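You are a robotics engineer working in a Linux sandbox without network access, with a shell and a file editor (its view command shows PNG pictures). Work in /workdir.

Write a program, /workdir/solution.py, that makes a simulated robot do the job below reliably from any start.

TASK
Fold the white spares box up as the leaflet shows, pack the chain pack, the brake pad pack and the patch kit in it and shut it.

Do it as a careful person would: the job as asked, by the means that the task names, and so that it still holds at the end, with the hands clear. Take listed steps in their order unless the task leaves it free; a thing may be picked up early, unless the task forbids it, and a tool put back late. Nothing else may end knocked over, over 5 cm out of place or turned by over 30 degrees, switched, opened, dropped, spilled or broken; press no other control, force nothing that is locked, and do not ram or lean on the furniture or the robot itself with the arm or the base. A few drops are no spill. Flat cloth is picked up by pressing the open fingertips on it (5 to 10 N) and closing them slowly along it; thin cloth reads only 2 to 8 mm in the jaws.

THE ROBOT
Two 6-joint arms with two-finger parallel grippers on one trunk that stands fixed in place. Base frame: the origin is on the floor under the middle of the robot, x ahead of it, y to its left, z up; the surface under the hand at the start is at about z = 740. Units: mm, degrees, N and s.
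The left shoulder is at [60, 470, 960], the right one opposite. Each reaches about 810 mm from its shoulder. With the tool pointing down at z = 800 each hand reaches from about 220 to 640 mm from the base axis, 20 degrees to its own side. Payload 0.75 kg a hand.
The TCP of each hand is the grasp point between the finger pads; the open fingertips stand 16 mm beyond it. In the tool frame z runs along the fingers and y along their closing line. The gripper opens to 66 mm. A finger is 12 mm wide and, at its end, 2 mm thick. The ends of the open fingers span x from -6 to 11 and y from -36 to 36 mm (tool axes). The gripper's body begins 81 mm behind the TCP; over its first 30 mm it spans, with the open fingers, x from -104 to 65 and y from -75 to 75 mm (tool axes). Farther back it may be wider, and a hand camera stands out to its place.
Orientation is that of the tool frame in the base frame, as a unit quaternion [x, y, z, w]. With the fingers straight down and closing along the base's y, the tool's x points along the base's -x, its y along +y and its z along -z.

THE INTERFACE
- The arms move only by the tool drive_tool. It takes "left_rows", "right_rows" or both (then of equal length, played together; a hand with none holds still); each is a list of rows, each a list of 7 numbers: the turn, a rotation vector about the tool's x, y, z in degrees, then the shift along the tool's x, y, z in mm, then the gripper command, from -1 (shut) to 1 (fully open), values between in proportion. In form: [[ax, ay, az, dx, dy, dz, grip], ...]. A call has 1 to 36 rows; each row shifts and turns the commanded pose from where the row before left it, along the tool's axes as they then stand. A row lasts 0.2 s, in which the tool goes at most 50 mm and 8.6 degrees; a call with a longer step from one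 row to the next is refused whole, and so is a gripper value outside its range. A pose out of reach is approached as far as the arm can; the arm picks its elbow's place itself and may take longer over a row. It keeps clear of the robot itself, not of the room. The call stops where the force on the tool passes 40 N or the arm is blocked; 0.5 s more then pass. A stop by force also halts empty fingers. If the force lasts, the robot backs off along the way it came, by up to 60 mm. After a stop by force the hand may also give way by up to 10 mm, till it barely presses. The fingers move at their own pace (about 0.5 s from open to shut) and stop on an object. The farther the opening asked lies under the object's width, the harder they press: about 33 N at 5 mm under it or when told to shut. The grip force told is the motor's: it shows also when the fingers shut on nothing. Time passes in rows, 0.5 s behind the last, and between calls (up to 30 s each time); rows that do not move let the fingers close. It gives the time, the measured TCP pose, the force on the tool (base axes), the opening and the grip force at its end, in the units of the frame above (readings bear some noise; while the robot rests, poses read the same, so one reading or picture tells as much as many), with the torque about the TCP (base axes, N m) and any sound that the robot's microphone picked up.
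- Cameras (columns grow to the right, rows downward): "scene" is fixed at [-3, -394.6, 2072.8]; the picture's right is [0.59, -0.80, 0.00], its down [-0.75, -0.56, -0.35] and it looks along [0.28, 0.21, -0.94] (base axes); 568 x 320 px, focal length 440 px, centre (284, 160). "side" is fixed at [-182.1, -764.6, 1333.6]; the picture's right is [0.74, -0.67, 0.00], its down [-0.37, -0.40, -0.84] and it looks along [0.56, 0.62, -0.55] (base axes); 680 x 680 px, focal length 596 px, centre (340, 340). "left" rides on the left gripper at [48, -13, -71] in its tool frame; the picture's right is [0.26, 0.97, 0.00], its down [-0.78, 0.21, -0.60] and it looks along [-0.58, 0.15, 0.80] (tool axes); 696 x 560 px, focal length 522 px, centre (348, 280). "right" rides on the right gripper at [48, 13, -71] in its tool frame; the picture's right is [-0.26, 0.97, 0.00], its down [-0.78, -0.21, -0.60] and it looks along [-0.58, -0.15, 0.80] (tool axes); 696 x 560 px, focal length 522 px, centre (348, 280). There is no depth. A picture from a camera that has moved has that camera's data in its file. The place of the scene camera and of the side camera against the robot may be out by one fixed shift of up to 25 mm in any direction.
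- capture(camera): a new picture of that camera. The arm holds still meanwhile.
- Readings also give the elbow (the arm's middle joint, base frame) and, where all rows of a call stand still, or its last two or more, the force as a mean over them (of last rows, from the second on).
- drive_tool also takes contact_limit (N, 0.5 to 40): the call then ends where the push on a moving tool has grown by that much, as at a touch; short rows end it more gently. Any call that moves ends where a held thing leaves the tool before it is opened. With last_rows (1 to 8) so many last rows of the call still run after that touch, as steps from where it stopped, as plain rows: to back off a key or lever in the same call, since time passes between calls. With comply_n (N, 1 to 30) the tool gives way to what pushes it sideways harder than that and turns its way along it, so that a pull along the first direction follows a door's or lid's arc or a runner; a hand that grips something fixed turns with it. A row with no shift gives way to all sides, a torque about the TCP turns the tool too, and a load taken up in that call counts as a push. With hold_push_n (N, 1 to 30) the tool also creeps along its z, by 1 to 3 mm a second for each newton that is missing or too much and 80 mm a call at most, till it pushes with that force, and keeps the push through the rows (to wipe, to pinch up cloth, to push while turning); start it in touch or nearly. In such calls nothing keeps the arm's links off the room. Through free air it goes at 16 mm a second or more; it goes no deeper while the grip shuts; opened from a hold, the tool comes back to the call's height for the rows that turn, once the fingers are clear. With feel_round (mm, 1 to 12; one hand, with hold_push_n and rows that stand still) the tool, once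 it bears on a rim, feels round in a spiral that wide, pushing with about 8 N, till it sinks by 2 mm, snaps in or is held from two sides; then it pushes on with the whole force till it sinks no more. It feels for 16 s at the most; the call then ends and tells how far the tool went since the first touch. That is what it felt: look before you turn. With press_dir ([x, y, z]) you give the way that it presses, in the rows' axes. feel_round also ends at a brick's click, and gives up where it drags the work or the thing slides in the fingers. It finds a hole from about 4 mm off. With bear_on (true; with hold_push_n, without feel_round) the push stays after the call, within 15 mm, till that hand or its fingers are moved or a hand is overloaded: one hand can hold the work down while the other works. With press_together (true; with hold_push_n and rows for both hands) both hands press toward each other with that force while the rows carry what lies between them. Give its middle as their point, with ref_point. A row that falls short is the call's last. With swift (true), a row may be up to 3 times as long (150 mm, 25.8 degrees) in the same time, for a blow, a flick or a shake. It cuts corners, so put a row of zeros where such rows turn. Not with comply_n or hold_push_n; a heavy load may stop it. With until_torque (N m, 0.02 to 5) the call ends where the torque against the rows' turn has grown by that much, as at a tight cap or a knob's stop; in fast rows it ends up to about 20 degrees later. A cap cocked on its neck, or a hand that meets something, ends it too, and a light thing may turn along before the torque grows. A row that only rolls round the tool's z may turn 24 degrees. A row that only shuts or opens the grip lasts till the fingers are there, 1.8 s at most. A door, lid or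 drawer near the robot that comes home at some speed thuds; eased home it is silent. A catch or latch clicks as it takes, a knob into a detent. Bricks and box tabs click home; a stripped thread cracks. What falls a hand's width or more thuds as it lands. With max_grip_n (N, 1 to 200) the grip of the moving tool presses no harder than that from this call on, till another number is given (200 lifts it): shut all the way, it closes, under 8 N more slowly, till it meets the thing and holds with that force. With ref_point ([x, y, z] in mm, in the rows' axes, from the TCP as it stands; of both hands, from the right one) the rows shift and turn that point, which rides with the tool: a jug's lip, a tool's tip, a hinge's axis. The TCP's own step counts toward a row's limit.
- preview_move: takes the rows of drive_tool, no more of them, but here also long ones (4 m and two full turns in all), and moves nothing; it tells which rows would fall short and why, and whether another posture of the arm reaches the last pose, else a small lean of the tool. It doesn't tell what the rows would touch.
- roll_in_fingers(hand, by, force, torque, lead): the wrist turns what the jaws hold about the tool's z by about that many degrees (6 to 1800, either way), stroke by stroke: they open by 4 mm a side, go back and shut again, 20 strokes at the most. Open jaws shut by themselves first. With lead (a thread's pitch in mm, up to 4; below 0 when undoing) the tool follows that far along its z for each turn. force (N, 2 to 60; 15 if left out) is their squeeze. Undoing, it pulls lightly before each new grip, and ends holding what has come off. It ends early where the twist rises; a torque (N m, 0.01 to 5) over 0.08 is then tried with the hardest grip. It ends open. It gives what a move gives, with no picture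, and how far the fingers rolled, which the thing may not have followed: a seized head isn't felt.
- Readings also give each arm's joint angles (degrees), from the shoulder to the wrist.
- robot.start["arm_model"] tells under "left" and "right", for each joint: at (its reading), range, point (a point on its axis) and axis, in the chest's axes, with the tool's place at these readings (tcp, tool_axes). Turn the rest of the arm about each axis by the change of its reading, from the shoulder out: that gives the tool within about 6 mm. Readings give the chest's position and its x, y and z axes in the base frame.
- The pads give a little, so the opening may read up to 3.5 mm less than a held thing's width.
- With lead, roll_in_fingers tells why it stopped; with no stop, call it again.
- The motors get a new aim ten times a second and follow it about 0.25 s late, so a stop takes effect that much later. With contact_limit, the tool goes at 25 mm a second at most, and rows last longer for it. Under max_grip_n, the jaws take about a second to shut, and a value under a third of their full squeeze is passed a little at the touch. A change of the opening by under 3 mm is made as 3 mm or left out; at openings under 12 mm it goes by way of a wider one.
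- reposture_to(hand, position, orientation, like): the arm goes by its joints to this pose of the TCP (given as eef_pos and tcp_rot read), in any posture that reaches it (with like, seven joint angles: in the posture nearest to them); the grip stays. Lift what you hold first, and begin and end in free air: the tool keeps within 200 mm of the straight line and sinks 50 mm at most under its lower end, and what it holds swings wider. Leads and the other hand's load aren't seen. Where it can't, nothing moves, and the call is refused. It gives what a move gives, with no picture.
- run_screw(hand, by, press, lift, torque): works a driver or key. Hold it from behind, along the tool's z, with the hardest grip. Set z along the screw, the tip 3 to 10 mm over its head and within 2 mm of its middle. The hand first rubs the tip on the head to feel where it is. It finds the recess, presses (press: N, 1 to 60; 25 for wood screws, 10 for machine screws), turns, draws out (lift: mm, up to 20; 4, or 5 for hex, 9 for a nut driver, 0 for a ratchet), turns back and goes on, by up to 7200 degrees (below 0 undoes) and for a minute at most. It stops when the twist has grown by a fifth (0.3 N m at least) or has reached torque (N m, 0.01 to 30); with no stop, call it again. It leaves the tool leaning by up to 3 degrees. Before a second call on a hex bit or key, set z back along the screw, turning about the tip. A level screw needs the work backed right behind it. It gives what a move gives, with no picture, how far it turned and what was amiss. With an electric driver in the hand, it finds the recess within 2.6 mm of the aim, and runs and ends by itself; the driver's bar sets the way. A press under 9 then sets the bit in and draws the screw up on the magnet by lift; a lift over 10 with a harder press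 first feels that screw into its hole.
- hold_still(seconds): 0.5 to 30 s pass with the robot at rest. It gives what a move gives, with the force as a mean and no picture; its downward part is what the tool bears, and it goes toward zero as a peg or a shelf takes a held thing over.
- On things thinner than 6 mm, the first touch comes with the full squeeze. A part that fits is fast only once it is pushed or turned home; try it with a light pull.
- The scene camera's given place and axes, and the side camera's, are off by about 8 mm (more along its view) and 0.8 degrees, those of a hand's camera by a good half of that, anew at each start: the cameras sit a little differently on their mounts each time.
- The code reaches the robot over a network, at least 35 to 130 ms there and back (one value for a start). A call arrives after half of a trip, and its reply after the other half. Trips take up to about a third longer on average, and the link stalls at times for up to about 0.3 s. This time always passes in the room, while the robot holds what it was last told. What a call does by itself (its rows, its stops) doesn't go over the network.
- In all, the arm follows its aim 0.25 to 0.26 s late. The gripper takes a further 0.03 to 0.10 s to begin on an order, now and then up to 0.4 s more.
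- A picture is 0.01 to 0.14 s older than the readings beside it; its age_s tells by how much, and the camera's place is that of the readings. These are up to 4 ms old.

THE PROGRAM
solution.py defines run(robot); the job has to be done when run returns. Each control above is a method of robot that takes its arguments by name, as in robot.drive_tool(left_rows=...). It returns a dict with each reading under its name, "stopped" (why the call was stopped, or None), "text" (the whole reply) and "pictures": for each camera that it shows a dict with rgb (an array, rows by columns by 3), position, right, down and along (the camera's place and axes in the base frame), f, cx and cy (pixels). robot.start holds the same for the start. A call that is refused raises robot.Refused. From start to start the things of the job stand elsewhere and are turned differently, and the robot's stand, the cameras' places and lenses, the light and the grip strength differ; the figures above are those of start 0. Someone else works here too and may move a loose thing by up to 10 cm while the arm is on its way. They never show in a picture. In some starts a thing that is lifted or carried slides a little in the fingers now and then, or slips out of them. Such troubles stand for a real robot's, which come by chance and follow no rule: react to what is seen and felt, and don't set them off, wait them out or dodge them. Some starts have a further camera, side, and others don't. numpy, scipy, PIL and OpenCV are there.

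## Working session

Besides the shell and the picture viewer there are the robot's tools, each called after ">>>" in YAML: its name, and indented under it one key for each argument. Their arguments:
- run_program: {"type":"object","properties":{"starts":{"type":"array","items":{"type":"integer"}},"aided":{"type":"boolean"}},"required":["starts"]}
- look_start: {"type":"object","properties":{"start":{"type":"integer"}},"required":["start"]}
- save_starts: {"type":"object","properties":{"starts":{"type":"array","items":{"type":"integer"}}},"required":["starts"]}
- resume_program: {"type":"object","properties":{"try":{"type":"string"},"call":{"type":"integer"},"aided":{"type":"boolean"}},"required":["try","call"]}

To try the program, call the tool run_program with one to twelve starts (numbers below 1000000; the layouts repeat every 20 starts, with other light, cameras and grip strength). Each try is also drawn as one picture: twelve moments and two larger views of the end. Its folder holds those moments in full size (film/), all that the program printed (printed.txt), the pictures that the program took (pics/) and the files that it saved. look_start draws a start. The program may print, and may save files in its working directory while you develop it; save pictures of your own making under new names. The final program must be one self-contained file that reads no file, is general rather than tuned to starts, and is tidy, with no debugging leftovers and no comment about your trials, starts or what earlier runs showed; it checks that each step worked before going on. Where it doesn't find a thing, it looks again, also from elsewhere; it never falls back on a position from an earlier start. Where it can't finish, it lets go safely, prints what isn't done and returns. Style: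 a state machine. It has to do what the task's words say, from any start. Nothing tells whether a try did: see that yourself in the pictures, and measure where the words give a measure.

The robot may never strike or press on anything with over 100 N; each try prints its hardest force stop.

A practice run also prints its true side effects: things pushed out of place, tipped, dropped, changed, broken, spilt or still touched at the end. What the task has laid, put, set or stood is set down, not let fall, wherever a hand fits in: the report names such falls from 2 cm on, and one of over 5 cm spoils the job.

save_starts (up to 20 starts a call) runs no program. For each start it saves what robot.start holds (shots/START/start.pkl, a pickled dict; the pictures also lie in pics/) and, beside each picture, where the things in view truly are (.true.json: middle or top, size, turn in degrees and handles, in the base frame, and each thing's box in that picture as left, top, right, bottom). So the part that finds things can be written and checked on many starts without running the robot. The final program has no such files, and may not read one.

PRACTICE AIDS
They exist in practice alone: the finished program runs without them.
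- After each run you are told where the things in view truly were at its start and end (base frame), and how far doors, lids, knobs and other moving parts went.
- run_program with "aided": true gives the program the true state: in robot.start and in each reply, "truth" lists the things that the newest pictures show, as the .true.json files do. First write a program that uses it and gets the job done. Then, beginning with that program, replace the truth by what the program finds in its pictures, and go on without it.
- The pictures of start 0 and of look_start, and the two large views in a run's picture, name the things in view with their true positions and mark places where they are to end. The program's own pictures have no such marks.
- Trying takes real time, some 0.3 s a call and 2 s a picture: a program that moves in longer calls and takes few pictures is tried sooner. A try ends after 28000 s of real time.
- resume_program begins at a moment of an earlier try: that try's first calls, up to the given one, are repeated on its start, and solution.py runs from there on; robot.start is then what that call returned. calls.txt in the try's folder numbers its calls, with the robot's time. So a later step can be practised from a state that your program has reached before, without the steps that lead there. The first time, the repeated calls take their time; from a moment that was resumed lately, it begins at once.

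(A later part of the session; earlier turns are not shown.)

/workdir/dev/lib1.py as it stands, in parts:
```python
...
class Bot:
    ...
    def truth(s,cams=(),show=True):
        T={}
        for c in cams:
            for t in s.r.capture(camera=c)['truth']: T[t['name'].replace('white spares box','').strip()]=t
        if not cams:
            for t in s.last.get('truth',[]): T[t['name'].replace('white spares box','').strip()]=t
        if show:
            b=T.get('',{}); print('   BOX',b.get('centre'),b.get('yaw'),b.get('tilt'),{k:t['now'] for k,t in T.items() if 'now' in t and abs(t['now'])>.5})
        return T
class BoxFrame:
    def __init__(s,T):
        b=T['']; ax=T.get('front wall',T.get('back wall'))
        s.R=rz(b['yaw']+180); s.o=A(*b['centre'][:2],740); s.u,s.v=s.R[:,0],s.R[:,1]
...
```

View /workdir/tmp/m.png

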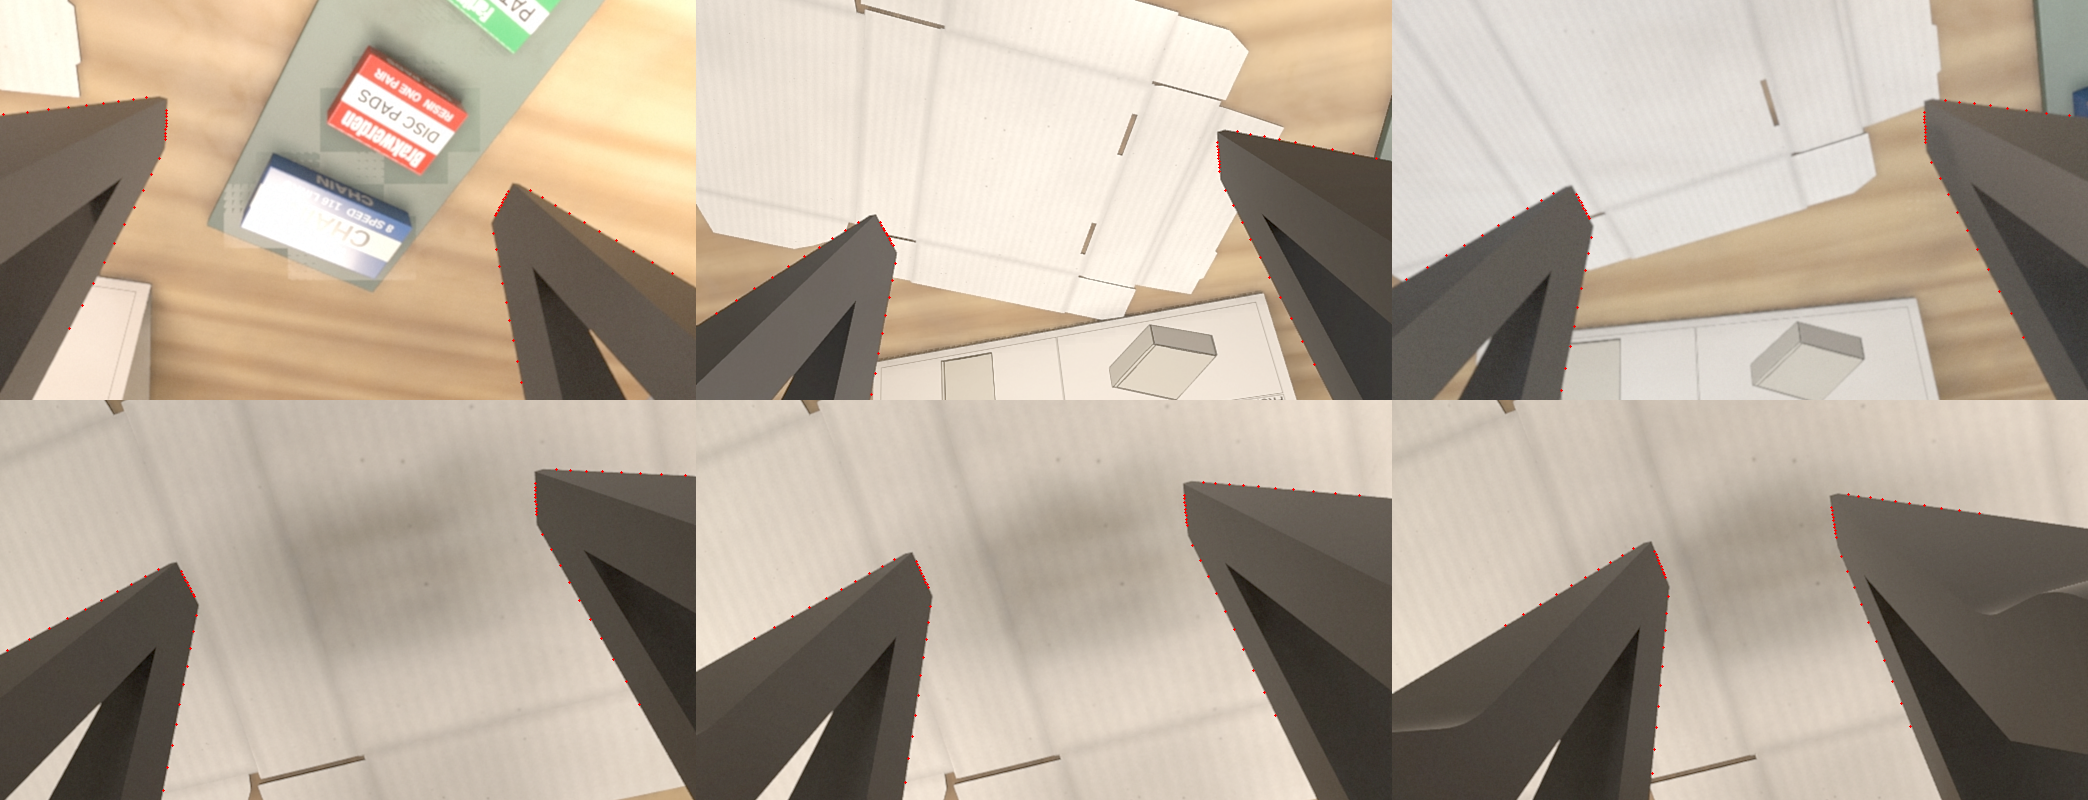

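```bash
cd /workdir/dev
cat > a_geom.py <<'E'
"""Folds a roll-end mailer box from its flat blank, packs three spares in it and shuts it."""
import cv2
import numpy as np
from scipy.ndimage import map_coordinates
from scipy.spatial.transform import Rotation


# ---------------------------------------------------------------- geometry

def vec(*values):
    return np.array(values, float)


EX, EY, EZ = np.eye(3)
BENCH = 740.0


def unit(v):
    v = np.asarray(v, float)
    return v / np.maximum(np.linalg.norm(v, axis=-1, keepdims=True), 1e-9)


def cos(degrees):
    return np.cos(np.radians(degrees))


def sin(degrees):
    return np.sin(np.radians(degrees))


def wrap(degrees):
    return (degrees + 180) % 360 - 180


def rot(axis, degrees):
    x, y, z = axis
    k = np.array([[0, -z, y], [z, 0, -x], [-y, x, 0]])
    return np.eye(3) + sin(degrees) * k + (1 - cos(degrees)) * k @ k


def from_rotvec(v):
    return rot(unit(v), np.linalg.norm(v))


def to_rotvec(R):
    return Rotation.from_matrix(R).as_rotvec(degrees=True)


def frame(z, y):
    """The tool's axes for fingers that point along z and close along y."""
    z = unit(z)
    y = unit(np.asarray(y, float) - z * np.dot(y, z))
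    return np.column_stack([np.cross(y, z), y, z])


DOWN = frame(-EZ, EY)


# ---------------------------------------------------------------- the arms

HANDS = ("left", "right")
MIRROR = {"left": -1, "right": 1}
SHOULDER = {"left": vec(60, 470, 960), "right": vec(60, -470, 960)}
UPPER_ARM, FOREARM, HAND = vec(59.55, 0, 300), 300.0, 199.75
FLANGE_TO_TOOL = np.array([[0, 0, 1], [0, 1, 0], [-1, 0, 0]], float)
JOINT_MIN, JOINT_MAX = vec(-175, -104, 2, -175, -105, -175), vec(175, 70, 178, 175, 126, 175)
TIP = vec(2.5, 0, 16.6)
FULL_GAP = 66.0


def chain(hand, q):
    """The tool's pose, and a point and the axis of each joint."""
    s = MIRROR[hand]
    waist = rot(EZ, s * q[0])
    upper = waist @ rot(EY, q[1])
    fore = upper @ rot(EY, q[2] - 90)
    rolled = fore @ rot(EX, s * q[3])
    bent = rolled @ rot(EY, q[4])
    elbow = SHOULDER[hand] + upper @ UPPER_ARM
    wrist = elbow + fore[:, 0] * FOREARM
    points = np.array([SHOULDER[hand], SHOULDER[hand], elbow, wrist, wrist, wrist])
    axes = np.array([s * EZ, waist[:, 1], waist[:, 1], s * fore[:, 0], rolled[:, 1], s * bent[:, 0]])
    return wrist + bent[:, 0] * HAND, bent @ rot(EX, s * q[5]) @ FLANGE_TO_TOOL, points, axes


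def joints_for(hand, p, R, near):
    """The joint angles for a tool pose in the posture nearest to `near`, or None out of reach."""
    s = MIRROR[hand]
    flange = R @ FLANGE_TO_TOOL.T
    d = p - flange[:, 0] * HAND - SHOULDER[hand]
    out, reach, upper = np.hypot(d[0], d[1]), np.linalg.norm(d), np.linalg.norm(UPPER_ARM)
    c = (upper ** 2 + reach ** 2 - FOREARM ** 2) / (2 * upper * reach)
    if abs(c) > 1:
        return None
    rise = np.arctan2(d[2], out) + np.arccos(c)
    waist = np.degrees(np.arctan2(d[1], d[0]))
    shoulder = np.degrees(np.arctan2(UPPER_ARM[2], UPPER_ARM[0]) - rise)
    pitch = -np.degrees(np.arctan2(d[2] - upper * np.sin(rise), out - upper * np.cos(rise)))
    M = (rot(EZ, waist) @ rot(EY, pitch)).T @ flange
    roll, bend, spin = np.degrees([np.arctan2(M[1, 0], -M[2, 0]), np.arccos(np.clip(M[0, 0], -1, 1)),
                                   np.arctan2(M[0, 1], M[0, 2])])
    arm = (s * waist, shoulder, pitch + 90 - shoulder)
    postures = (vec(*arm, s * roll, bend, s * spin), vec(*arm, wrap(s * roll + 180), -bend, wrap(s * spin + 180)))
    q = min(postures, key=lambda c: abs(c[3] - near[3]))
    return q if (q >= JOINT_MIN).all() and (q <= JOINT_MAX).all() else None


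def jacobian(hand, q):
    """The TCP's shift (mm) and the tool's turn (degrees) for a degree of each joint."""
    p, _, points, axes = chain(hand, q)
    return np.vstack([np.radians(np.cross(axes, p - points)).T, axes.T])


def cuboid(xs, ys, zs):
    return np.array([(x, y, z) for x in xs for y in ys for z in zs], float)


def gripper_parts(hand, gap):
    """Convex parts of a gripper as corner points in its tool frame."""
    tip = cuboid((-2.3, 7.4), (0, 1.6), (16.6,))
    waist = cuboid((-20, 18), (4.7, 22.5), (-32,))
    heel = cuboid((-25, 28), (6, 28), (-42, -73))
    parts = [(np.vstack(ends) + (0, gap / 2, 0)) * (1, side, 1)
             for side in (-1, 1) for ends in ((tip, waist), (waist, heel))]
    return parts + [cuboid((-26, 22), (-77, 77), (-73, -101)),
                    cuboid((22, 65), MIRROR[hand] * vec(1, 25), (-66, -92)),
                    cuboid((-105, -30), (-25, 25), (-88, -132)),
                    cuboid((-32, 28), (-28, 28), (-101, -225))]


def arm_parts(hand, q):
    """Convex parts of an arm behind its gripper, in the base frame."""
    _, _, points, _ = chain(hand, q)
    ball = np.vstack([np.eye(3), -np.eye(3), cuboid(*[(-0.6, 0.6)] * 3)])
    foot = SHOULDER[hand] - 120 * EZ
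    links = ((foot, points[1], 95), (points[1], points[2], 75), (points[2], points[3], 52))
    return [np.vstack([a + radius * ball, b + radius * ball]) for a, b, radius in links]


# ---------------------------------------------------------------- the box
# Box frame: origin under the middle of the base, u across, v toward the rolled front wall, w up.

CARD = 2.6
HALF_U, HALF_V, WALL = 96.5, 81.5, 53.3
EAR_V, LID_U, LID_LENGTH = 78.2, 92.5, 153.5


def symmetric(half):
    return half + [(-u, v) for u, v in reversed(half)]


def make_panels():
    """name: (parent, a point on its crease, the crease's axis, outline in the flat blank)."""
    panels = {
        "base": (None, (0, 0), EX, symmetric([(96.5, -81.5), (96.5, 81.5)])),
        "front": ("base", (0, 81.5), EX, symmetric([(97.8, 81.5), (97.8, 134.8)])),
        "rim": ("front", (0, 134.8), EX, symmetric([(94.3, 134.8), (94.3, 141.4)])),
        "inner": ("rim", (0, 141.4), EX, symmetric([(94.2, 141.4), (91.4, 193.5), (71, 193.5), (68, 196.4),
                                                    (38, 196.4), (35, 193.5)])),
        "back": ("base", (0, -81.5), -EX, symmetric([(96.5, -134.5), (96.5, -81.5)])),
        "lid": ("back", (0, -134.5), -EX, symmetric([(92.5, -288), (92.5, -134.5)])),
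        "flap": ("lid", (0, -288), -EX, symmetric([(76, -334), (88.2, -288)]))}
    wing = [(92.5, -282.3), (137.7, -264.8), (137.7, -191), (125.5, -168), (114.4, -153), (101.4, -143), (92.5, -140)]
    side = [(96.5, -78.2), (150, -78.2), (150, 78.2), (96.5, 78.2)]
    ear = [(99, 78.2), (148.3, 78.2), (148.3, 118.8), (138.2, 139), (99, 139)]
    for name, s in (("far", 1), ("near", -1)):
        def mirrored(outline, t=1):
            return [(s * u, t * v) for u, v in outline][::s * t]
        panels[name + " side"] = ("base", (s * 96.5, 0), -s * EY, mirrored(side))
        panels[name + " front ear"] = (name + " side", (s * 124, 78.2), EX, mirrored(ear))
        panels[name + " back ear"] = (name + " side", (s * 124, -78.2), -EX, mirrored(ear, -1))
        panels[name + " wing"] = ("lid", (s * 92.5, -211), -s * EY, mirrored(wing))
    return {name: (parent, vec(*point, CARD / 2), axis, np.array(outline, float))
            for name, (parent, point, axis, outline) in panels.items()}


PANELS = make_panels()
CREASES = [name for name in PANELS if name != "base"]
SLOTS = [np.array([(s * 53.3 + du, v) for du, v in ((-18.2, 73.3), (-18.2, 77.6), (18.2, 77.6), (18.2, 73.3))])
         for s in (-1, 1)]


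class Box:
    """The box's pose and the angle of each crease."""
    POSE = ["x", "y", "z", "roll", "pitch", "yaw"]

    def __init__(self, **values):
        self.values = {**dict.fromkeys(self.POSE + CREASES, 0.0), "z": BENCH, **values}
        v = self.values
        self.origin = vec(v["x"], v["y"], v["z"])
        self.R = from_rotvec((v["roll"], v["pitch"], 0)) @ rot(EZ, v["yaw"])
        self.u, self.v = self.R[:, 0], self.R[:, 1]
        self.placed = {"base": (self.R, self.origin)}
        for name in CREASES:
            parent, point, axis, _ = PANELS[name]
            R, t = self.placed[parent]
            turn = rot(axis, v[name])
            self.placed[name] = (R @ turn, R @ (point - turn @ point) + t)

    def __getitem__(self, name):
        return self.values[name]

    def but(self, changes):
        return Box(**{**self.values, **changes})

    def at(self, u, v, w=0.0, panel="base"):
        """Where a point of the flat blank is now."""
        R, t = self.placed[panel]
        return R @ vec(u, v, w) + t

    def crease(self, name):
        parent, point, axis, _ = PANELS[name]
        R, t = self.placed[parent]
        return R @ point + t, R @ axis
E
cat > b_vision.py <<'E'


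# ---------------------------------------------------------------- pictures

def sample(image, pixels, order=1):
    return map_coordinates(image, [pixels[..., 1] - 0.5, pixels[..., 0] - 0.5], order=order, cval=np.nan)


class View:
    """A picture with its camera's pose, which is uncertain by `doubt` (mm, degrees) about `pivot`."""

    def __init__(self, picture, R, position, pivot=None, doubt=(3.0, 0.5)):
        self.rgb = picture["rgb"].astype(np.float32)
        self.f, self.centre = picture["f"], vec(picture["cx"], picture["cy"])
        self.R0, self.position0 = R, np.asarray(position, float)
        self.pivot = self.position0 if pivot is None else pivot
        self.doubt = np.repeat(np.asarray(doubt, float), 3)
        self.hidden = np.zeros(self.rgb.shape[:2], np.float32)
        self.card = cv2.GaussianBlur(np.log(self.rgb[..., 2] + 25), (0, 0), 0.8)
        self.correct(np.zeros(6))

    def correct(self, error):
        self.error = error
        turn = from_rotvec(error[3:])
        self.R = turn @ self.R0
        self.position = self.pivot + turn @ (self.position0 - self.pivot) + error[:3]

    def project(self, points):
        c = (points - self.position) @ self.R
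        return self.centre + self.f * c[..., :2] / np.maximum(c[..., 2:], 1.0)

    def on_plane(self, pixels, z):
        pixels = (np.asarray(pixels, float) - self.centre) / self.f
        rays = np.concatenate([pixels, np.ones(pixels.shape[:-1] + (1,))], -1) @ self.R.T
        return self.position + rays * (z - self.position[2]) / rays[..., 2:]

    def hide(self, parts, margin):
        """Marks what these convex parts cover."""
        mask = np.zeros(self.hidden.shape, np.uint8)
        for part in parts:
            depth = (part - self.position) @ self.R[:, 2] - 8
            ahead, behind = np.flatnonzero(depth > 0), np.flatnonzero(depth <= 0)
            if len(ahead):
                cuts = [part[i] + (part[j] - part[i]) * depth[i] / (depth[i] - depth[j]) for i in ahead for j in behind]
                pixels = self.project(np.vstack([part[ahead], *cuts])).clip(-2e4, 2e4)
                cv2.fillConvexPoly(mask, cv2.convexHull(pixels.astype(np.int32)), 1)
        self.hidden = np.maximum(self.hidden, cv2.dilate(mask, np.ones((2 * margin + 1,) * 2, np.uint8)))

    def shows(self, pixels):
        return sample(self.hidden, pixels, 0) == 0


def edge_peaks(image, pixels, normals, reach, polarity):
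    """The three strongest steps along each normal: their offsets and strengths."""
    offsets = np.arange(-reach - 1, reach + 1.1, 0.5 if reach < 12 else 1.0)
    step = offsets[1] - offsets[0]
    slope = np.gradient(sample(image, pixels[:, None] + normals[:, None] * offsets[:, None]), step, axis=1)
    slope = np.nan_to_num(np.where(polarity[:, None] == 0, abs(slope), slope * polarity[:, None]))
    before, here, after = slope[:, :-2], slope[:, 1:-1], slope[:, 2:]
    peaks = np.where((here > before) & (here >= after) & (here > 0), here, 0)
    best = np.argsort(-peaks, axis=1)[:, :3]
    before, here, after, strength = (np.take_along_axis(a, best, 1) for a in (before, here, after, peaks))
    shift = 0.5 * (before - after) / np.minimum(before - 2 * here + after, -1e-9)
    return offsets[1:-1][best] + step * shift.clip(-1, 1), strength


# ---------------------------------------------------------------- where a hand's camera really sits

MOUNT = {hand: (frame(vec(-0.5772, -0.153 * s, 0.8021), vec(-0.7753, -0.2057 * s, -0.5971)), vec(48.1, 12.7 * s, -70.7))
         for hand, s in MIRROR.items()}
FINGER_EDGES = [((5.8, 0.18, 16.68), (-0.7, 0.08, 16.48)), ((7.8, 3.1, 14.7), (13.7, 14.7, -13.3)),
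                ((-3.1, 0.3, 14.0), (-14.7, 3.5, -18.6))]


def find_mount(hand, picture, gap):
    """The camera's pose in the tool frame, from the outlines of the open fingers, and the share that fits."""
    t = np.linspace(0, 1, 12)[:, None]
    points = np.vstack([np.add(a, np.subtract(b, a) * t) for a, b in FINGER_EDGES]) + (0, gap / 2, 0)
    along = np.repeat([unit(np.subtract(b, a)) for a, b in FINGER_EDGES], len(t), 0)
    points, along = (np.vstack([a * (1, -1, 1), a]) for a in (points, along))
    view = View(picture, *MOUNT[hand], doubt=(3.5, 0.4))
    bright = cv2.GaussianBlur(np.log(view.rgb.max(2) + 25), (0, 0), 0.8)
    pixels = view.project(points)
    middles = np.repeat(pixels.reshape(2, -1, 2).mean(1), len(points) // 2, 0)
    normals = unit((view.project(points + 0.1 * along) - pixels)[:, ::-1] * (-1, 1))
    normals *= np.sign(((pixels - middles) * normals).sum(1))[:, None]
    coarse = cv2.GaussianBlur(bright, (0, 0), 2.5)
    shifts = cuboid(*[np.arange(-12, 12.1, 1.0)] * 3)
    tried = view.project(points[::2] - shifts[:, None])
    steps = np.nan_to_num(sample(coarse, tried + 4 * normals[::2]) - sample(coarse, tried - 4 * normals[::2]))
    view.correct(np.r_[shifts[np.tanh(3 * steps).sum(1).argmax()], 0, 0, 0])
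    for reach in (10, 5, 3):
        pixels = view.project(points)
        offsets, strength = edge_peaks(bright, pixels, normals, reach, np.ones(len(points)))
        found = pixels + normals * offsets[:, :1]
        for _ in range(4):
            miss = ((found - view.project(points)) * normals).sum(1)
            weight = (strength[:, 0] > 0.02) / (1 + (4 * miss / reach) ** 2) ** 2 / 0.4 ** 2
            J = view_jacobian(view, points, pixel_gradient(view, points, normals))
            H = J.T @ (J * weight[:, None]) + np.diag(view.doubt ** -2)
            view.correct(view.error + np.linalg.solve(H, J.T @ (weight * miss) - view.error / view.doubt ** 2))
    return (view.R, view.position), np.mean((abs(miss) < 1.2) & (strength[:, 0] > 0.02))


def pixel_gradient(view, points, normals):
    """How far each point's picture moves along its normal when the point moves."""
    c = (points - view.position) @ view.R
    inward = -(normals * c[:, :2]).sum(1) / c[:, 2]
    return np.column_stack([normals, inward]) * (view.f / c[:, 2:]) @ view.R.T


def view_jacobian(view, points, gradient):
    return -np.hstack([gradient, np.radians(np.cross(points - view.pivot, gradient))])


# ---------------------------------------------------------------- fitting the box to pictures

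def make_edge_points():
    """Points along the panels' outlines: panel, flat place, outward direction and the crease they lie on, if any."""
    rows = []
    for index, (name, (_, _, _, outline)) in enumerate(PANELS.items()):
        creases = [c for c in CREASES if c == name or PANELS[c][0] == name]
        for loop in [outline] + (SLOTS if name == "base" else []):
            for a, b in zip(loop, np.roll(loop, -1, 0)):
                length, along = np.linalg.norm(b - a), unit(b - a)
                on = [c for c in creases if max(abs(np.cross(vec(*p, CARD / 2) - PANELS[c][1], PANELS[c][2])[2])
                                                for p in (a, b)) < 0.1]
                if length > 8:
                    for t in np.linspace(3, length - 3, max(2, int(length / 5))):
                        rows.append((index, *(a + along * t), along[1], -along[0], CREASES.index(on[0]) if on else -1))
    rows = np.array(rows)
    flat = np.column_stack([rows[:, 1:3], np.full(len(rows), CARD / 2)])
    return rows[:, 0].astype(int), flat, np.column_stack([rows[:, 3:5], np.zeros(len(rows))]), rows[:, 5].astype(int)


EDGE_PANEL, EDGE_FLAT, EDGE_OUT, EDGE_CREASE = make_edge_points()


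def carries(crease, panel):
    return panel is not None and (panel == crease or carries(crease, PANELS[panel][0]))


CARRIED = {crease: np.array([carries(crease, panel) for panel in PANELS]) for crease in CREASES}


def inside(outline, points):
    a, b = outline, np.roll(outline, -1, 0)
    x, y = points[:, :1], points[:, 1:2]
    crosses = (a[:, 1] > y) != (b[:, 1] > y)
    return (crosses & (x < a[:, 0] + (y - a[:, 1]) * (b[:, 0] - a[:, 0]) / (b[:, 1] - a[:, 1] + 1e-9))).sum(1) % 2 == 1


def first_hit(box, eye, targets):
    """For each ray from the eye through a target: how far beyond the target it meets card, and which panel."""
    distance = np.linalg.norm(targets - eye, axis=1)
    rays = (targets - eye) / distance[:, None]
    nearest, which = np.full(len(targets), np.inf), np.full(len(targets), -1)
    for index, (name, (R, t)) in enumerate(box.placed.items()):
        start, local = (eye - t) @ R, rays @ R
        outline = PANELS[name][3]
        for w in (0, CARD):
            length = (w - start[2]) / np.where(abs(local[:, 2]) < 1e-6, 1e-6, local[:, 2])
            spot = start[:2] + local[:, :2] * length[:, None]
            hit = (length > 0) & (length < nearest) & (spot > outline.min(0)).all(1) & (spot < outline.max(0)).all(1)
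            hit[hit] = inside(outline, spot[hit])
            if name == "base":
                hit[hit] = ~(inside(SLOTS[0], spot[hit]) | inside(SLOTS[1], spot[hit]))
            nearest[hit], which[hit] = length[hit], index
    return nearest - distance, which


def place(box, panels, flat):
    R, t = (np.array(a)[panels] for a in zip(*box.placed.values()))
    return np.einsum("nij,nj->ni", R, flat) + t


class Edges:
    """The outlines of the box's faces that a view should show."""

    def __init__(self, box, view, skip=(), only=None):
        chosen = ~np.array([name in skip for name in PANELS])[EDGE_PANEL]
        if only is not None:
            chosen &= CARRIED[only][EDGE_PANEL]
        panel, flat, out, crease = (a[chosen] for a in (EDGE_PANEL, EDGE_FLAT, EDGE_OUT, EDGE_CREASE))
        middle = place(box, panel, flat)
        outward = place(box, panel, flat + out) - middle
        up = place(box, panel, flat + EZ) - middle
        to_eye = unit(view.position - middle)
        facing = (up * to_eye).sum(1)
        flat = flat + EZ * (np.sign(facing) * CARD / 2)[:, None]
        points = place(box, panel, flat)
        pixels = view.project(points)
        keep = view.shows(pixels) & (abs(facing) > 0.06) & ((points - view.position) @ view.R[:, 2] > 20) & (crease < 0)
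        panel, flat, points, pixels, outward, up, to_eye = (a[keep] for a in (panel, flat, points, pixels, outward, up, to_eye))
        normals = unit((view.project(points + np.cross(up, outward)) - pixels)[:, ::-1] * (-1, 1))
        normals *= np.sign(((view.project(points + outward) - pixels) * normals).sum(1))[:, None]
        clear = first_hit(box, view.position, points - 0.6 * outward)[0] > -1.0
        across = unit(outward - to_eye * (outward * to_eye).sum(1)[:, None])
        beyond, behind = first_hit(box, view.position, points + 1.2 * across)
        cut_face = (outward * to_eye).sum(1) > 0.3
        clear &= beyond > -2.0
        clear &= (behind < 0) | (behind == panel) | (beyond > 4) | cut_face
        self.polarity = np.where((behind < 0) | cut_face, -1, 0)[clear]
        self.panel, self.flat, self.points, self.pixels, self.normals = (
            a[clear] for a in (panel, flat, points, pixels, normals))


def box_jacobian(box, names, panels, points, gradient):
    columns = []
    for name in names:
        if name in CREASES:
            point, axis = box.crease(name)
            columns.append(np.radians((np.cross(axis, points - point) * gradient).sum(1)) * CARRIED[name][panels])
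        else:
            k = Box.POSE.index(name)
            columns.append(gradient[:, k] if k < 3 else np.radians(np.cross(points - box.origin, gradient)[:, k - 3]))
    return np.array(columns).reshape(len(names), len(points)).T


class Fit:
    """Refines the box's values that have a `doubt`, and the views' poses, on the edges in the pictures."""

    def __init__(self, box, views, doubt, reaches=(24, 12, 6, 3), skip=()):
        names = list(doubt)
        prior = np.concatenate([[doubt[n] for n in names]] + [view.doubt for view in views]) ** -2.0
        x = np.concatenate([np.zeros(len(names))] + [view.error for view in views])
        self.box = box
        for reach in reaches:
            found = []
            for view in views:
                edges = Edges(self.box, view, skip)
                offsets, strength = edge_peaks(view.card, edges.pixels, edges.normals, reach, edges.polarity)
                ends = edges.pixels[:, None] + edges.normals[:, None] * offsets[..., None]
                strength = np.where(view.shows(ends), strength, 0)
                found.append((edges, offsets, np.clip((strength - 0.008) / 0.04, 0, 1)))
            for scale in reach * vec(0.6, 0.45, 0.33, 0.25, 0.2):
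                H, g, self.hits = np.diag(prior), -prior * x, []
                for k, (view, (edges, offsets, strength)) in enumerate(zip(views, found)):
                    points = place(self.box, edges.panel, edges.flat)
                    misses = offsets - ((view.project(points) - edges.pixels) * edges.normals).sum(1)[:, None]
                    weights = strength / (1 + (misses / scale) ** 2) ** 2
                    best = weights.argmax(1)[:, None]
                    miss, weight = (np.take_along_axis(a, best, 1)[:, 0] for a in (misses, weights))
                    gradient = pixel_gradient(view, points, edges.normals)
                    J = np.zeros((len(points), len(x)))
                    J[:, :len(names)] = box_jacobian(self.box, names, edges.panel, points, gradient)
                    J[:, len(names) + 6 * k:][:, :6] = view_jacobian(view, points, gradient)
                    H += J.T @ (J * weight[:, None]) / (1.5 * scale) ** 2
                    g += J.T @ (weight * miss) / (1.5 * scale) ** 2
                    self.hits.append((edges, (abs(miss) < 1.5) & (np.take_along_axis(strength, best, 1)[:, 0] > 0.1)))
                x = x + np.linalg.solve(H, g)
                self.box = box.but({name: box[name] + x[i] for i, name in enumerate(names)})
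                for k, view in enumerate(views):
                    view.correct(x[len(names) + 6 * k:][:6])
        self.spread = dict(zip(names, np.sqrt(np.diag(np.linalg.inv(H)))))
        self.count = sum(int(hit.sum()) for _, hit in self.hits)
        self.share = self.count / max(1, sum(len(hit) for _, hit in self.hits))

    def support(self, *panels):
        """How many edge points of these panels were found, and how many were looked for."""
        wanted = np.array([name in panels for name in PANELS])
        hits = np.concatenate([hit[wanted[edges.panel]] for edges, hit in self.hits])
        return int(hits.sum()), len(hits)
E
cat > dbg.py <<'E'


# ---- development helpers
import json, pickle, time
from PIL import Image
np.set_printoptions(suppress=True, precision=1, linewidth=200)
TRUE_NAMES = {'front wall': 'front', 'wall top': 'rim', 'inner wall': 'inner', 'back wall': 'back', 'lid': 'lid', 'lid flap': 'flap',
              'left side': 'far side', 'right side': 'near side', 'left front ear': 'far front ear', 'left back ear': 'far back ear',
              'right front ear': 'near front ear', 'right back ear': 'near back ear', 'left lid wing': 'far wing', 'right lid wing': 'near wing'}
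SHORT = {n: ''.join(w[0] for w in n.split()).upper() if ' ' in n else n for n in CREASES}
def true_values(things):
    v = {}
    for t in things or []:
        n = t['name'].replace('white spares box', '').strip()
        if n == '' and 'centre' in t:
            v.update(x=t['centre'][0], y=t['centre'][1], yaw=wrap(t['yaw'] + 180))
            if t['tilt']: v['tilt'] = t['tilt']
        elif n in TRUE_NAMES: v[TRUE_NAMES[n]] = t['now']
    return v
def brief(v):
    return ' '.join(f"{SHORT.get(k,k)}={x:.0f}" for k, x in v.items() if k in ('x', 'y', 'yaw') or (k not in ('z','roll','pitch') and abs(x) > 1.5))
def overlay(view, box, hits=None, name=None):
    im = np.ascontiguousarray((view.rgb * np.where(view.hidden > 0, .7, 1)[..., None]).astype(np.uint8))
    e, hit = hits if hits else (Edges(box, view), None)
    for i, q in enumerate(view.project(place(box, e.panel, e.flat))):
        c = (255, 0, 0) if hit is None or not hit[i] else (0, 200, 0) if e.polarity[i] else (0, 120, 255)
        cv2.circle(im, (int(q[0]), int(q[1])), 1 if view.rgb.shape[0] > 400 else 0, c, -1)
    if name: Image.fromarray(im).save(name)
    return im
E
cat > t_err.py <<'E'
exec(open('/workdir/dev/a_geom.py').read()+open('/workdir/dev/b_vision.py').read()+open('/workdir/dev/dbg.py').read())
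def tool(s,h): return np.array(s[h+'_eef_pos']),Rotation.from_quat(s[h+'_tcp_rot']).as_matrix()
ims=[]
for i in range(20):
    d=pickle.load(open(f'/workdir/shots/{i}/start.pkl','rb'))
    T={}
    for c in d['pictures']: T.update(true_values(json.load(open(f'/workdir/shots/{i}/pics/000_{c}.true.json'))['things']))
    box=Box(**T); out=[]
    for h in HANDS:
        t=time.time(); (Rm,tm),share=find_mount(h,d['pictures'][h],d[h+'_finger_gap']); out.append(f"{tm-MOUNT[h][1]} {share:.2f}")
    p,R=tool(d,'right'); v=View(d['pictures']['right'],R@Rm,p+R@tm,p,(6,3)); v.hide([x@R.T+p for x in gripper_parts('right',66)[:4]],3)
    t=time.time(); f=Fit(box,[v],{},reaches=(60,40,24,12,6,3))
    print(i,*out,v.error,f.count,round(f.share,2),round(time.time()-t,2)); ims.append(overlay(v,f.box,f.hits[0]))
Image.fromarray(np.vstack([np.hstack(ims[i:i+3]) for i in(0,3)])).resize((1566,840)).save('/workdir/tmp/m.png')
E
python3 t_err.py
```

```text
0 [ 1.8  0.5 -1.1] 0.97 [-2.8 -2.4 -0.5] 0.97 [-5.7  1.2 -0.3 -0.7 -1.5  0. ] 117 0.97 0.04
1 [ 0.7 -2.3 -6.3] 1.00 [5.7 1.4 1.2] 0.97 [ 0.7 -0.7  2.   0.1  0.4  1. ] 244 0.99 0.05
2 [ 3.2 -3.5  0.8] 0.99 [ 1.2 -0.2  1.1] 0.96 [-4.1  7.9  4.6  4.  -0.4  1.7] 124 0.96 0.04
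3 [ 1.7 -0.1 -4.6] 0.99 [-1.4  2.2  4.2] 0.93 [-2.  -1.5  0.5 -0.3  0.9 -4.2] 138 1.0 0.04
4 [-4.2  5.3  1.1] 0.94 [-0.9  0.7 -1.4] 0.99 [-0.3 -6.1  0.7 -2.6  0.7  1.4] 155 0.98 0.04
5 [ 0.8 -1.3 -3.8] 1.00 [ 0.8  1.3 -1.6] 1.00 [-3.8  2.4  2.1  1.9  0.6  0.4] 315 1.0 0.05
6 [-2.2  7.3  1.8] 0.93 [-5.7 -7.   4.8] 0.90 [-4.  -2.8  1.  -0.6  0.7  1.6] 102 0.98 0.05
7 [-2.9  0.3  2.9] 0.96 [ 2.   4.8 -1.4] 0.96 [-3.1  4.1  1.6  2.1  0.4 -3.8] 177 0.98 0.04
8 [1.  1.1 0.7] 0.97 [-3.6  1.3  0.7] 0.94 [-0.4 -3.5 -0.7 -3.1 -2.   3.5] 64 0.47 0.04
9 [-1.8 -1.8 -5. ] 1.00 [-3.9  2.2  4.4] 0.93 [-0.7  1.4  0.  -3.1 -4.1  2.9] 141 1.0 0.04
10 [ 4.4 -4.  -1. ] 1.00 [-4.6 -7.1  6.2] 0.90 [-2.2  1.9 -1.8 -0.8 -4.1  2.6] 139 0.98 0.04
11 [ 2.6 -3.5 -2.2] 1.00 [ 1.4  3.1 -4.3] 1.00 [-4.1  4.9 -0.3  0.8 -2.7 -0.2] 116 1.0 0.04
12 [ 1.3 -0.   1.6] 0.97 [-5.7 -0.6  0.5] 0.96 [-8.3  2.7  2.1  5.3  0.1 -2.8] 84 0.99 0.04
13 [-3.3  2.   3.6] 0.93 [-1.1 -3.4 -2. ] 0.97 [-2.3  0.1  0.4 -1.  -1.6  2. ] 104 1.0 0.04
14 [2.  4.1 0.1] 0.96 [ 3.   1.  -0.4] 0.99 [-1.5  0.3  0.   0.3  1.3 -2.8] 106 0.99 0.04
15 [-2.4  5.9 10.9] 0.88 [ 1.5 -1.3 -2.2] 0.97 [ 1.6 -1.1 -0.5 -2.8 -0.9  6.5] 50 1.0 0.03
16 [-1.2 -0.9  3.1] 0.94 [-2.7  4.1 10.5] 0.89 [-2.6 -1.2  3.1  1.1 -2.6 -2.5] 111 0.97 0.04
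17 [-2.1  2.7  2.5] 0.93 [-4.2 -2.1  2.6] 0.94 [-1.3  0.4 -0.2  1.1  1.5  0.7] 40 0.33 0.04
18 [ 7.4 -2.5 -4.6] 1.00 [10.2  2.8 -1.8] 0.99 [-4.3  4.7  3.   3.9  1.6 -3.4] 191 0.99 0.04
19 [ 1.2 -1.  -0.9] 0.99 [-5.5  0.8  5.7] 0.92 [ 1.8 -6.2  4.6 -0.2  2.5 -1.2] 210 0.96 0.04
```

```bash
cd /workdir; ls; ls dev; wc -l dev/*.py
```

```text
dev
pics
runs
shots
solution.py
start0
tmp
a_geom.py
b_vision.py
base0.py
dbg.py
e1.py
fitblank.py
fitfinger.py
kin.py
lib1.py
mont.py
p_arm.py
p_look.py
p_look2.py
t_err.py
util.py
  214 dev/a_geom.py
  263 dev/b_vision.py
   36 dev/base0.py
   29 dev/dbg.py
   20 dev/e1.py
   79 dev/fitblank.py
   53 dev/fitfinger.py
   32 dev/kin.py
   79 dev/lib1.py
   13 dev/mont.py
   25 dev/p_arm.py
   21 dev/p_look.py
   29 dev/p_look2.py
   14 dev/t_err.py
   17 dev/util.py
  924 total
```

```bash
cd /workdir/dev; cat a_geom.py
```

```text
"""Folds a roll-end mailer box from its flat blank, packs three spares in it and shuts it."""
import cv2
import numpy as np
from scipy.ndimage import map_coordinates
from scipy.spatial.transform import Rotation


# ---------------------------------------------------------------- geometry

def vec(*values):
    return np.array(values, float)


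EX, EY, EZ = np.eye(3)
BENCH = 740.0


def unit(v):
    v = np.asarray(v, float)
    return v / np.maximum(np.linalg.norm(v, axis=-1, keepdims=True), 1e-9)


def cos(degrees):
    return np.cos(np.radians(degrees))


def sin(degrees):
    return np.sin(np.radians(degrees))


def wrap(degrees):
    return (degrees + 180) % 360 - 180


def rot(axis, degrees):
    x, y, z = axis
    k = np.array([[0, -z, y], [z, 0, -x], [-y, x, 0]])
    return np.eye(3) + sin(degrees) * k + (1 - cos(degrees)) * k @ k


def from_rotvec(v):
    return rot(unit(v), np.linalg.norm(v))


def to_rotvec(R):
    return Rotation.from_matrix(R).as_rotvec(degrees=True)


def frame(z, y):
    """The tool's axes for fingers that point along z and close along y."""
    z = unit(z)
    y = unit(np.asarray(y, float) - z * np.dot(y, z))
    return np.column_stack([np.cross(y, z), y, z])


DOWN = frame(-EZ, EY)


# ---------------------------------------------------------------- the arms

HANDS = ("left", "right")
MIRROR = {"left": -1, "right": 1}
SHOULDER = {"left": vec(60, 470, 960), "right": vec(60, -470, 960)}
UPPER_ARM, FOREARM, HAND = vec(59.55, 0, 300), 300.0, 199.75
FLANGE_TO_TOOL = np.array([[0, 0, 1], [0, 1, 0], [-1, 0, 0]], float)
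JOINT_MIN, JOINT_MAX = vec(-175, -104, 2, -175, -105, -175), vec(175, 70, 178, 175, 126, 175)
TIP = vec(2.5, 0, 16.6)
FULL_GAP = 66.0


def chain(hand, q):
    """The tool's pose, and a point and the axis of each joint."""
    s = MIRROR[hand]
    waist = rot(EZ, s * q[0])
    upper = waist @ rot(EY, q[1])
    fore = upper @ rot(EY, q[2] - 90)
    rolled = fore @ rot(EX, s * q[3])
    bent = rolled @ rot(EY, q[4])
    elbow = SHOULDER[hand] + upper @ UPPER_ARM
    wrist = elbow + fore[:, 0] * FOREARM
    points = np.array([SHOULDER[hand], SHOULDER[hand], elbow, wrist, wrist, wrist])
    axes = np.array([s * EZ, waist[:, 1], waist[:, 1], s * fore[:, 0], rolled[:, 1], s * bent[:, 0]])
    return wrist + bent[:, 0] * HAND, bent @ rot(EX, s * q[5]) @ FLANGE_TO_TOOL, points, axes


def joints_for(hand, p, R, near):
    """The joint angles for a tool pose in the posture nearest to `near`, or None out of reach."""
    s = MIRROR[hand]
    flange = R @ FLANGE_TO_TOOL.T
    d = p - flange[:, 0] * HAND - SHOULDER[hand]
    out, reach, upper = np.hypot(d[0], d[1]), np.linalg.norm(d), np.linalg.norm(UPPER_ARM)
    c = (upper ** 2 + reach ** 2 - FOREARM ** 2) / (2 * upper * reach)
    if abs(c) > 1:
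        return None
    rise = np.arctan2(d[2], out) + np.arccos(c)
    waist = np.degrees(np.arctan2(d[1], d[0]))
    shoulder = np.degrees(np.arctan2(UPPER_ARM[2], UPPER_ARM[0]) - rise)
    pitch = -np.degrees(np.arctan2(d[2] - upper * np.sin(rise), out - upper * np.cos(rise)))
    M = (rot(EZ, waist) @ rot(EY, pitch)).T @ flange
    roll, bend, spin = np.degrees([np.arctan2(M[1, 0], -M[2, 0]), np.arccos(np.clip(M[0, 0], -1, 1)),
                                   np.arctan2(M[0, 1], M[0, 2])])
    arm = (s * waist, shoulder, pitch + 90 - shoulder)
    postures = (vec(*arm, s * roll, bend, s * spin), vec(*arm, wrap(s * roll + 180), -bend, wrap(s * spin + 180)))
    q = min(postures, key=lambda c: abs(c[3] - near[3]))
    return q if (q >= JOINT_MIN).all() and (q <= JOINT_MAX).all() else None


def jacobian(hand, q):
    """The TCP's shift (mm) and the tool's turn (degrees) for a degree of each joint."""
    p, _, points, axes = chain(hand, q)
    return np.vstack([np.radians(np.cross(axes, p - points)).T, axes.T])


def cuboid(xs, ys, zs):
    return np.array([(x, y, z) for x in xs for y in ys for z in zs], float)


def gripper_parts(hand, gap):
    """Convex parts of a gripper as corner points in its tool frame."""
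    tip = cuboid((-2.3, 7.4), (0, 1.6), (16.6,))
    waist = cuboid((-20, 18), (4.7, 22.5), (-32,))
    heel = cuboid((-25, 28), (6, 28), (-42, -73))
    parts = [(np.vstack(ends) + (0, gap / 2, 0)) * (1, side, 1)
             for side in (-1, 1) for ends in ((tip, waist), (waist, heel))]
    return parts + [cuboid((-26, 22), (-77, 77), (-73, -101)),
                    cuboid((22, 65), MIRROR[hand] * vec(1, 25), (-66, -92)),
                    cuboid((-105, -30), (-25, 25), (-88, -132)),
                    cuboid((-32, 28), (-28, 28), (-101, -225))]


def arm_parts(hand, q):
    """Convex parts of an arm behind its gripper, in the base frame."""
    _, _, points, _ = chain(hand, q)
    ball = np.vstack([np.eye(3), -np.eye(3), cuboid(*[(-0.6, 0.6)] * 3)])
    foot = SHOULDER[hand] - 120 * EZ
    links = ((foot, points[1], 95), (points[1], points[2], 75), (points[2], points[3], 52))
    return [np.vstack([a + radius * ball, b + radius * ball]) for a, b, radius in links]


# ---------------------------------------------------------------- the box
# Box frame: origin under the middle of the base, u across, v toward the rolled front wall, w up.

CARD = 2.6
HALF_U, HALF_V, WALL = 96.5, 81.5, 53.3
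EAR_V, LID_U, LID_LENGTH = 78.2, 92.5, 153.5


def symmetric(half):
    return half + [(-u, v) for u, v in reversed(half)]


def make_panels():
    """name: (parent, a point on its crease, the crease's axis, outline in the flat blank)."""
    panels = {
        "base": (None, (0, 0), EX, symmetric([(96.5, -81.5), (96.5, 81.5)])),
        "front": ("base", (0, 81.5), EX, symmetric([(97.8, 81.5), (97.8, 134.8)])),
        "rim": ("front", (0, 134.8), EX, symmetric([(94.3, 134.8), (94.3, 141.4)])),
        "inner": ("rim", (0, 141.4), EX, symmetric([(94.2, 141.4), (91.4, 193.5), (71, 193.5), (68, 196.4),
                                                    (38, 196.4), (35, 193.5)])),
        "back": ("base", (0, -81.5), -EX, symmetric([(96.5, -134.5), (96.5, -81.5)])),
        "lid": ("back", (0, -134.5), -EX, symmetric([(92.5, -288), (92.5, -134.5)])),
        "flap": ("lid", (0, -288), -EX, symmetric([(76, -334), (88.2, -288)]))}
    wing = [(92.5, -282.3), (137.7, -264.8), (137.7, -191), (125.5, -168), (114.4, -153), (101.4, -143), (92.5, -140)]
    side = [(96.5, -78.2), (150, -78.2), (150, 78.2), (96.5, 78.2)]
    ear = [(99, 78.2), (148.3, 78.2), (148.3, 118.8), (138.2, 139), (99, 139)]
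    for name, s in (("far", 1), ("near", -1)):
        def mirrored(outline, t=1):
            return [(s * u, t * v) for u, v in outline][::s * t]
        panels[name + " side"] = ("base", (s * 96.5, 0), -s * EY, mirrored(side))
        panels[name + " front ear"] = (name + " side", (s * 124, 78.2), EX, mirrored(ear))
        panels[name + " back ear"] = (name + " side", (s * 124, -78.2), -EX, mirrored(ear, -1))
        panels[name + " wing"] = ("lid", (s * 92.5, -211), -s * EY, mirrored(wing))
    return {name: (parent, vec(*point, CARD / 2), axis, np.array(outline, float))
            for name, (parent, point, axis, outline) in panels.items()}


PANELS = make_panels()
CREASES = [name for name in PANELS if name != "base"]
SLOTS = [np.array([(s * 53.3 + du, v) for du, v in ((-18.2, 73.3), (-18.2, 77.6), (18.2, 77.6), (18.2, 73.3))])
         for s in (-1, 1)]


class Box:
    """The box's pose and the angle of each crease."""
    POSE = ["x", "y", "z", "roll", "pitch", "yaw"]

    def __init__(self, **values):
        self.values = {**dict.fromkeys(self.POSE + CREASES, 0.0), "z": BENCH, **values}
        v = self.values
        self.origin = vec(v["x"], v["y"], v["z"])
        self.R = from_rotvec((v["roll"], v["pitch"], 0)) @ rot(EZ, v["yaw"])
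        self.u, self.v = self.R[:, 0], self.R[:, 1]
        self.placed = {"base": (self.R, self.origin)}
        for name in CREASES:
            parent, point, axis, _ = PANELS[name]
            R, t = self.placed[parent]
            turn = rot(axis, v[name])
            self.placed[name] = (R @ turn, R @ (point - turn @ point) + t)

    def __getitem__(self, name):
        return self.values[name]

    def but(self, changes):
        return Box(**{**self.values, **changes})

    def at(self, u, v, w=0.0, panel="base"):
        """Where a point of the flat blank is now."""
        R, t = self.placed[panel]
        return R @ vec(u, v, w) + t

    def crease(self, name):
        parent, point, axis, _ = PANELS[name]
        R, t = self.placed[parent]
        return R @ point + t, R @ axis
```

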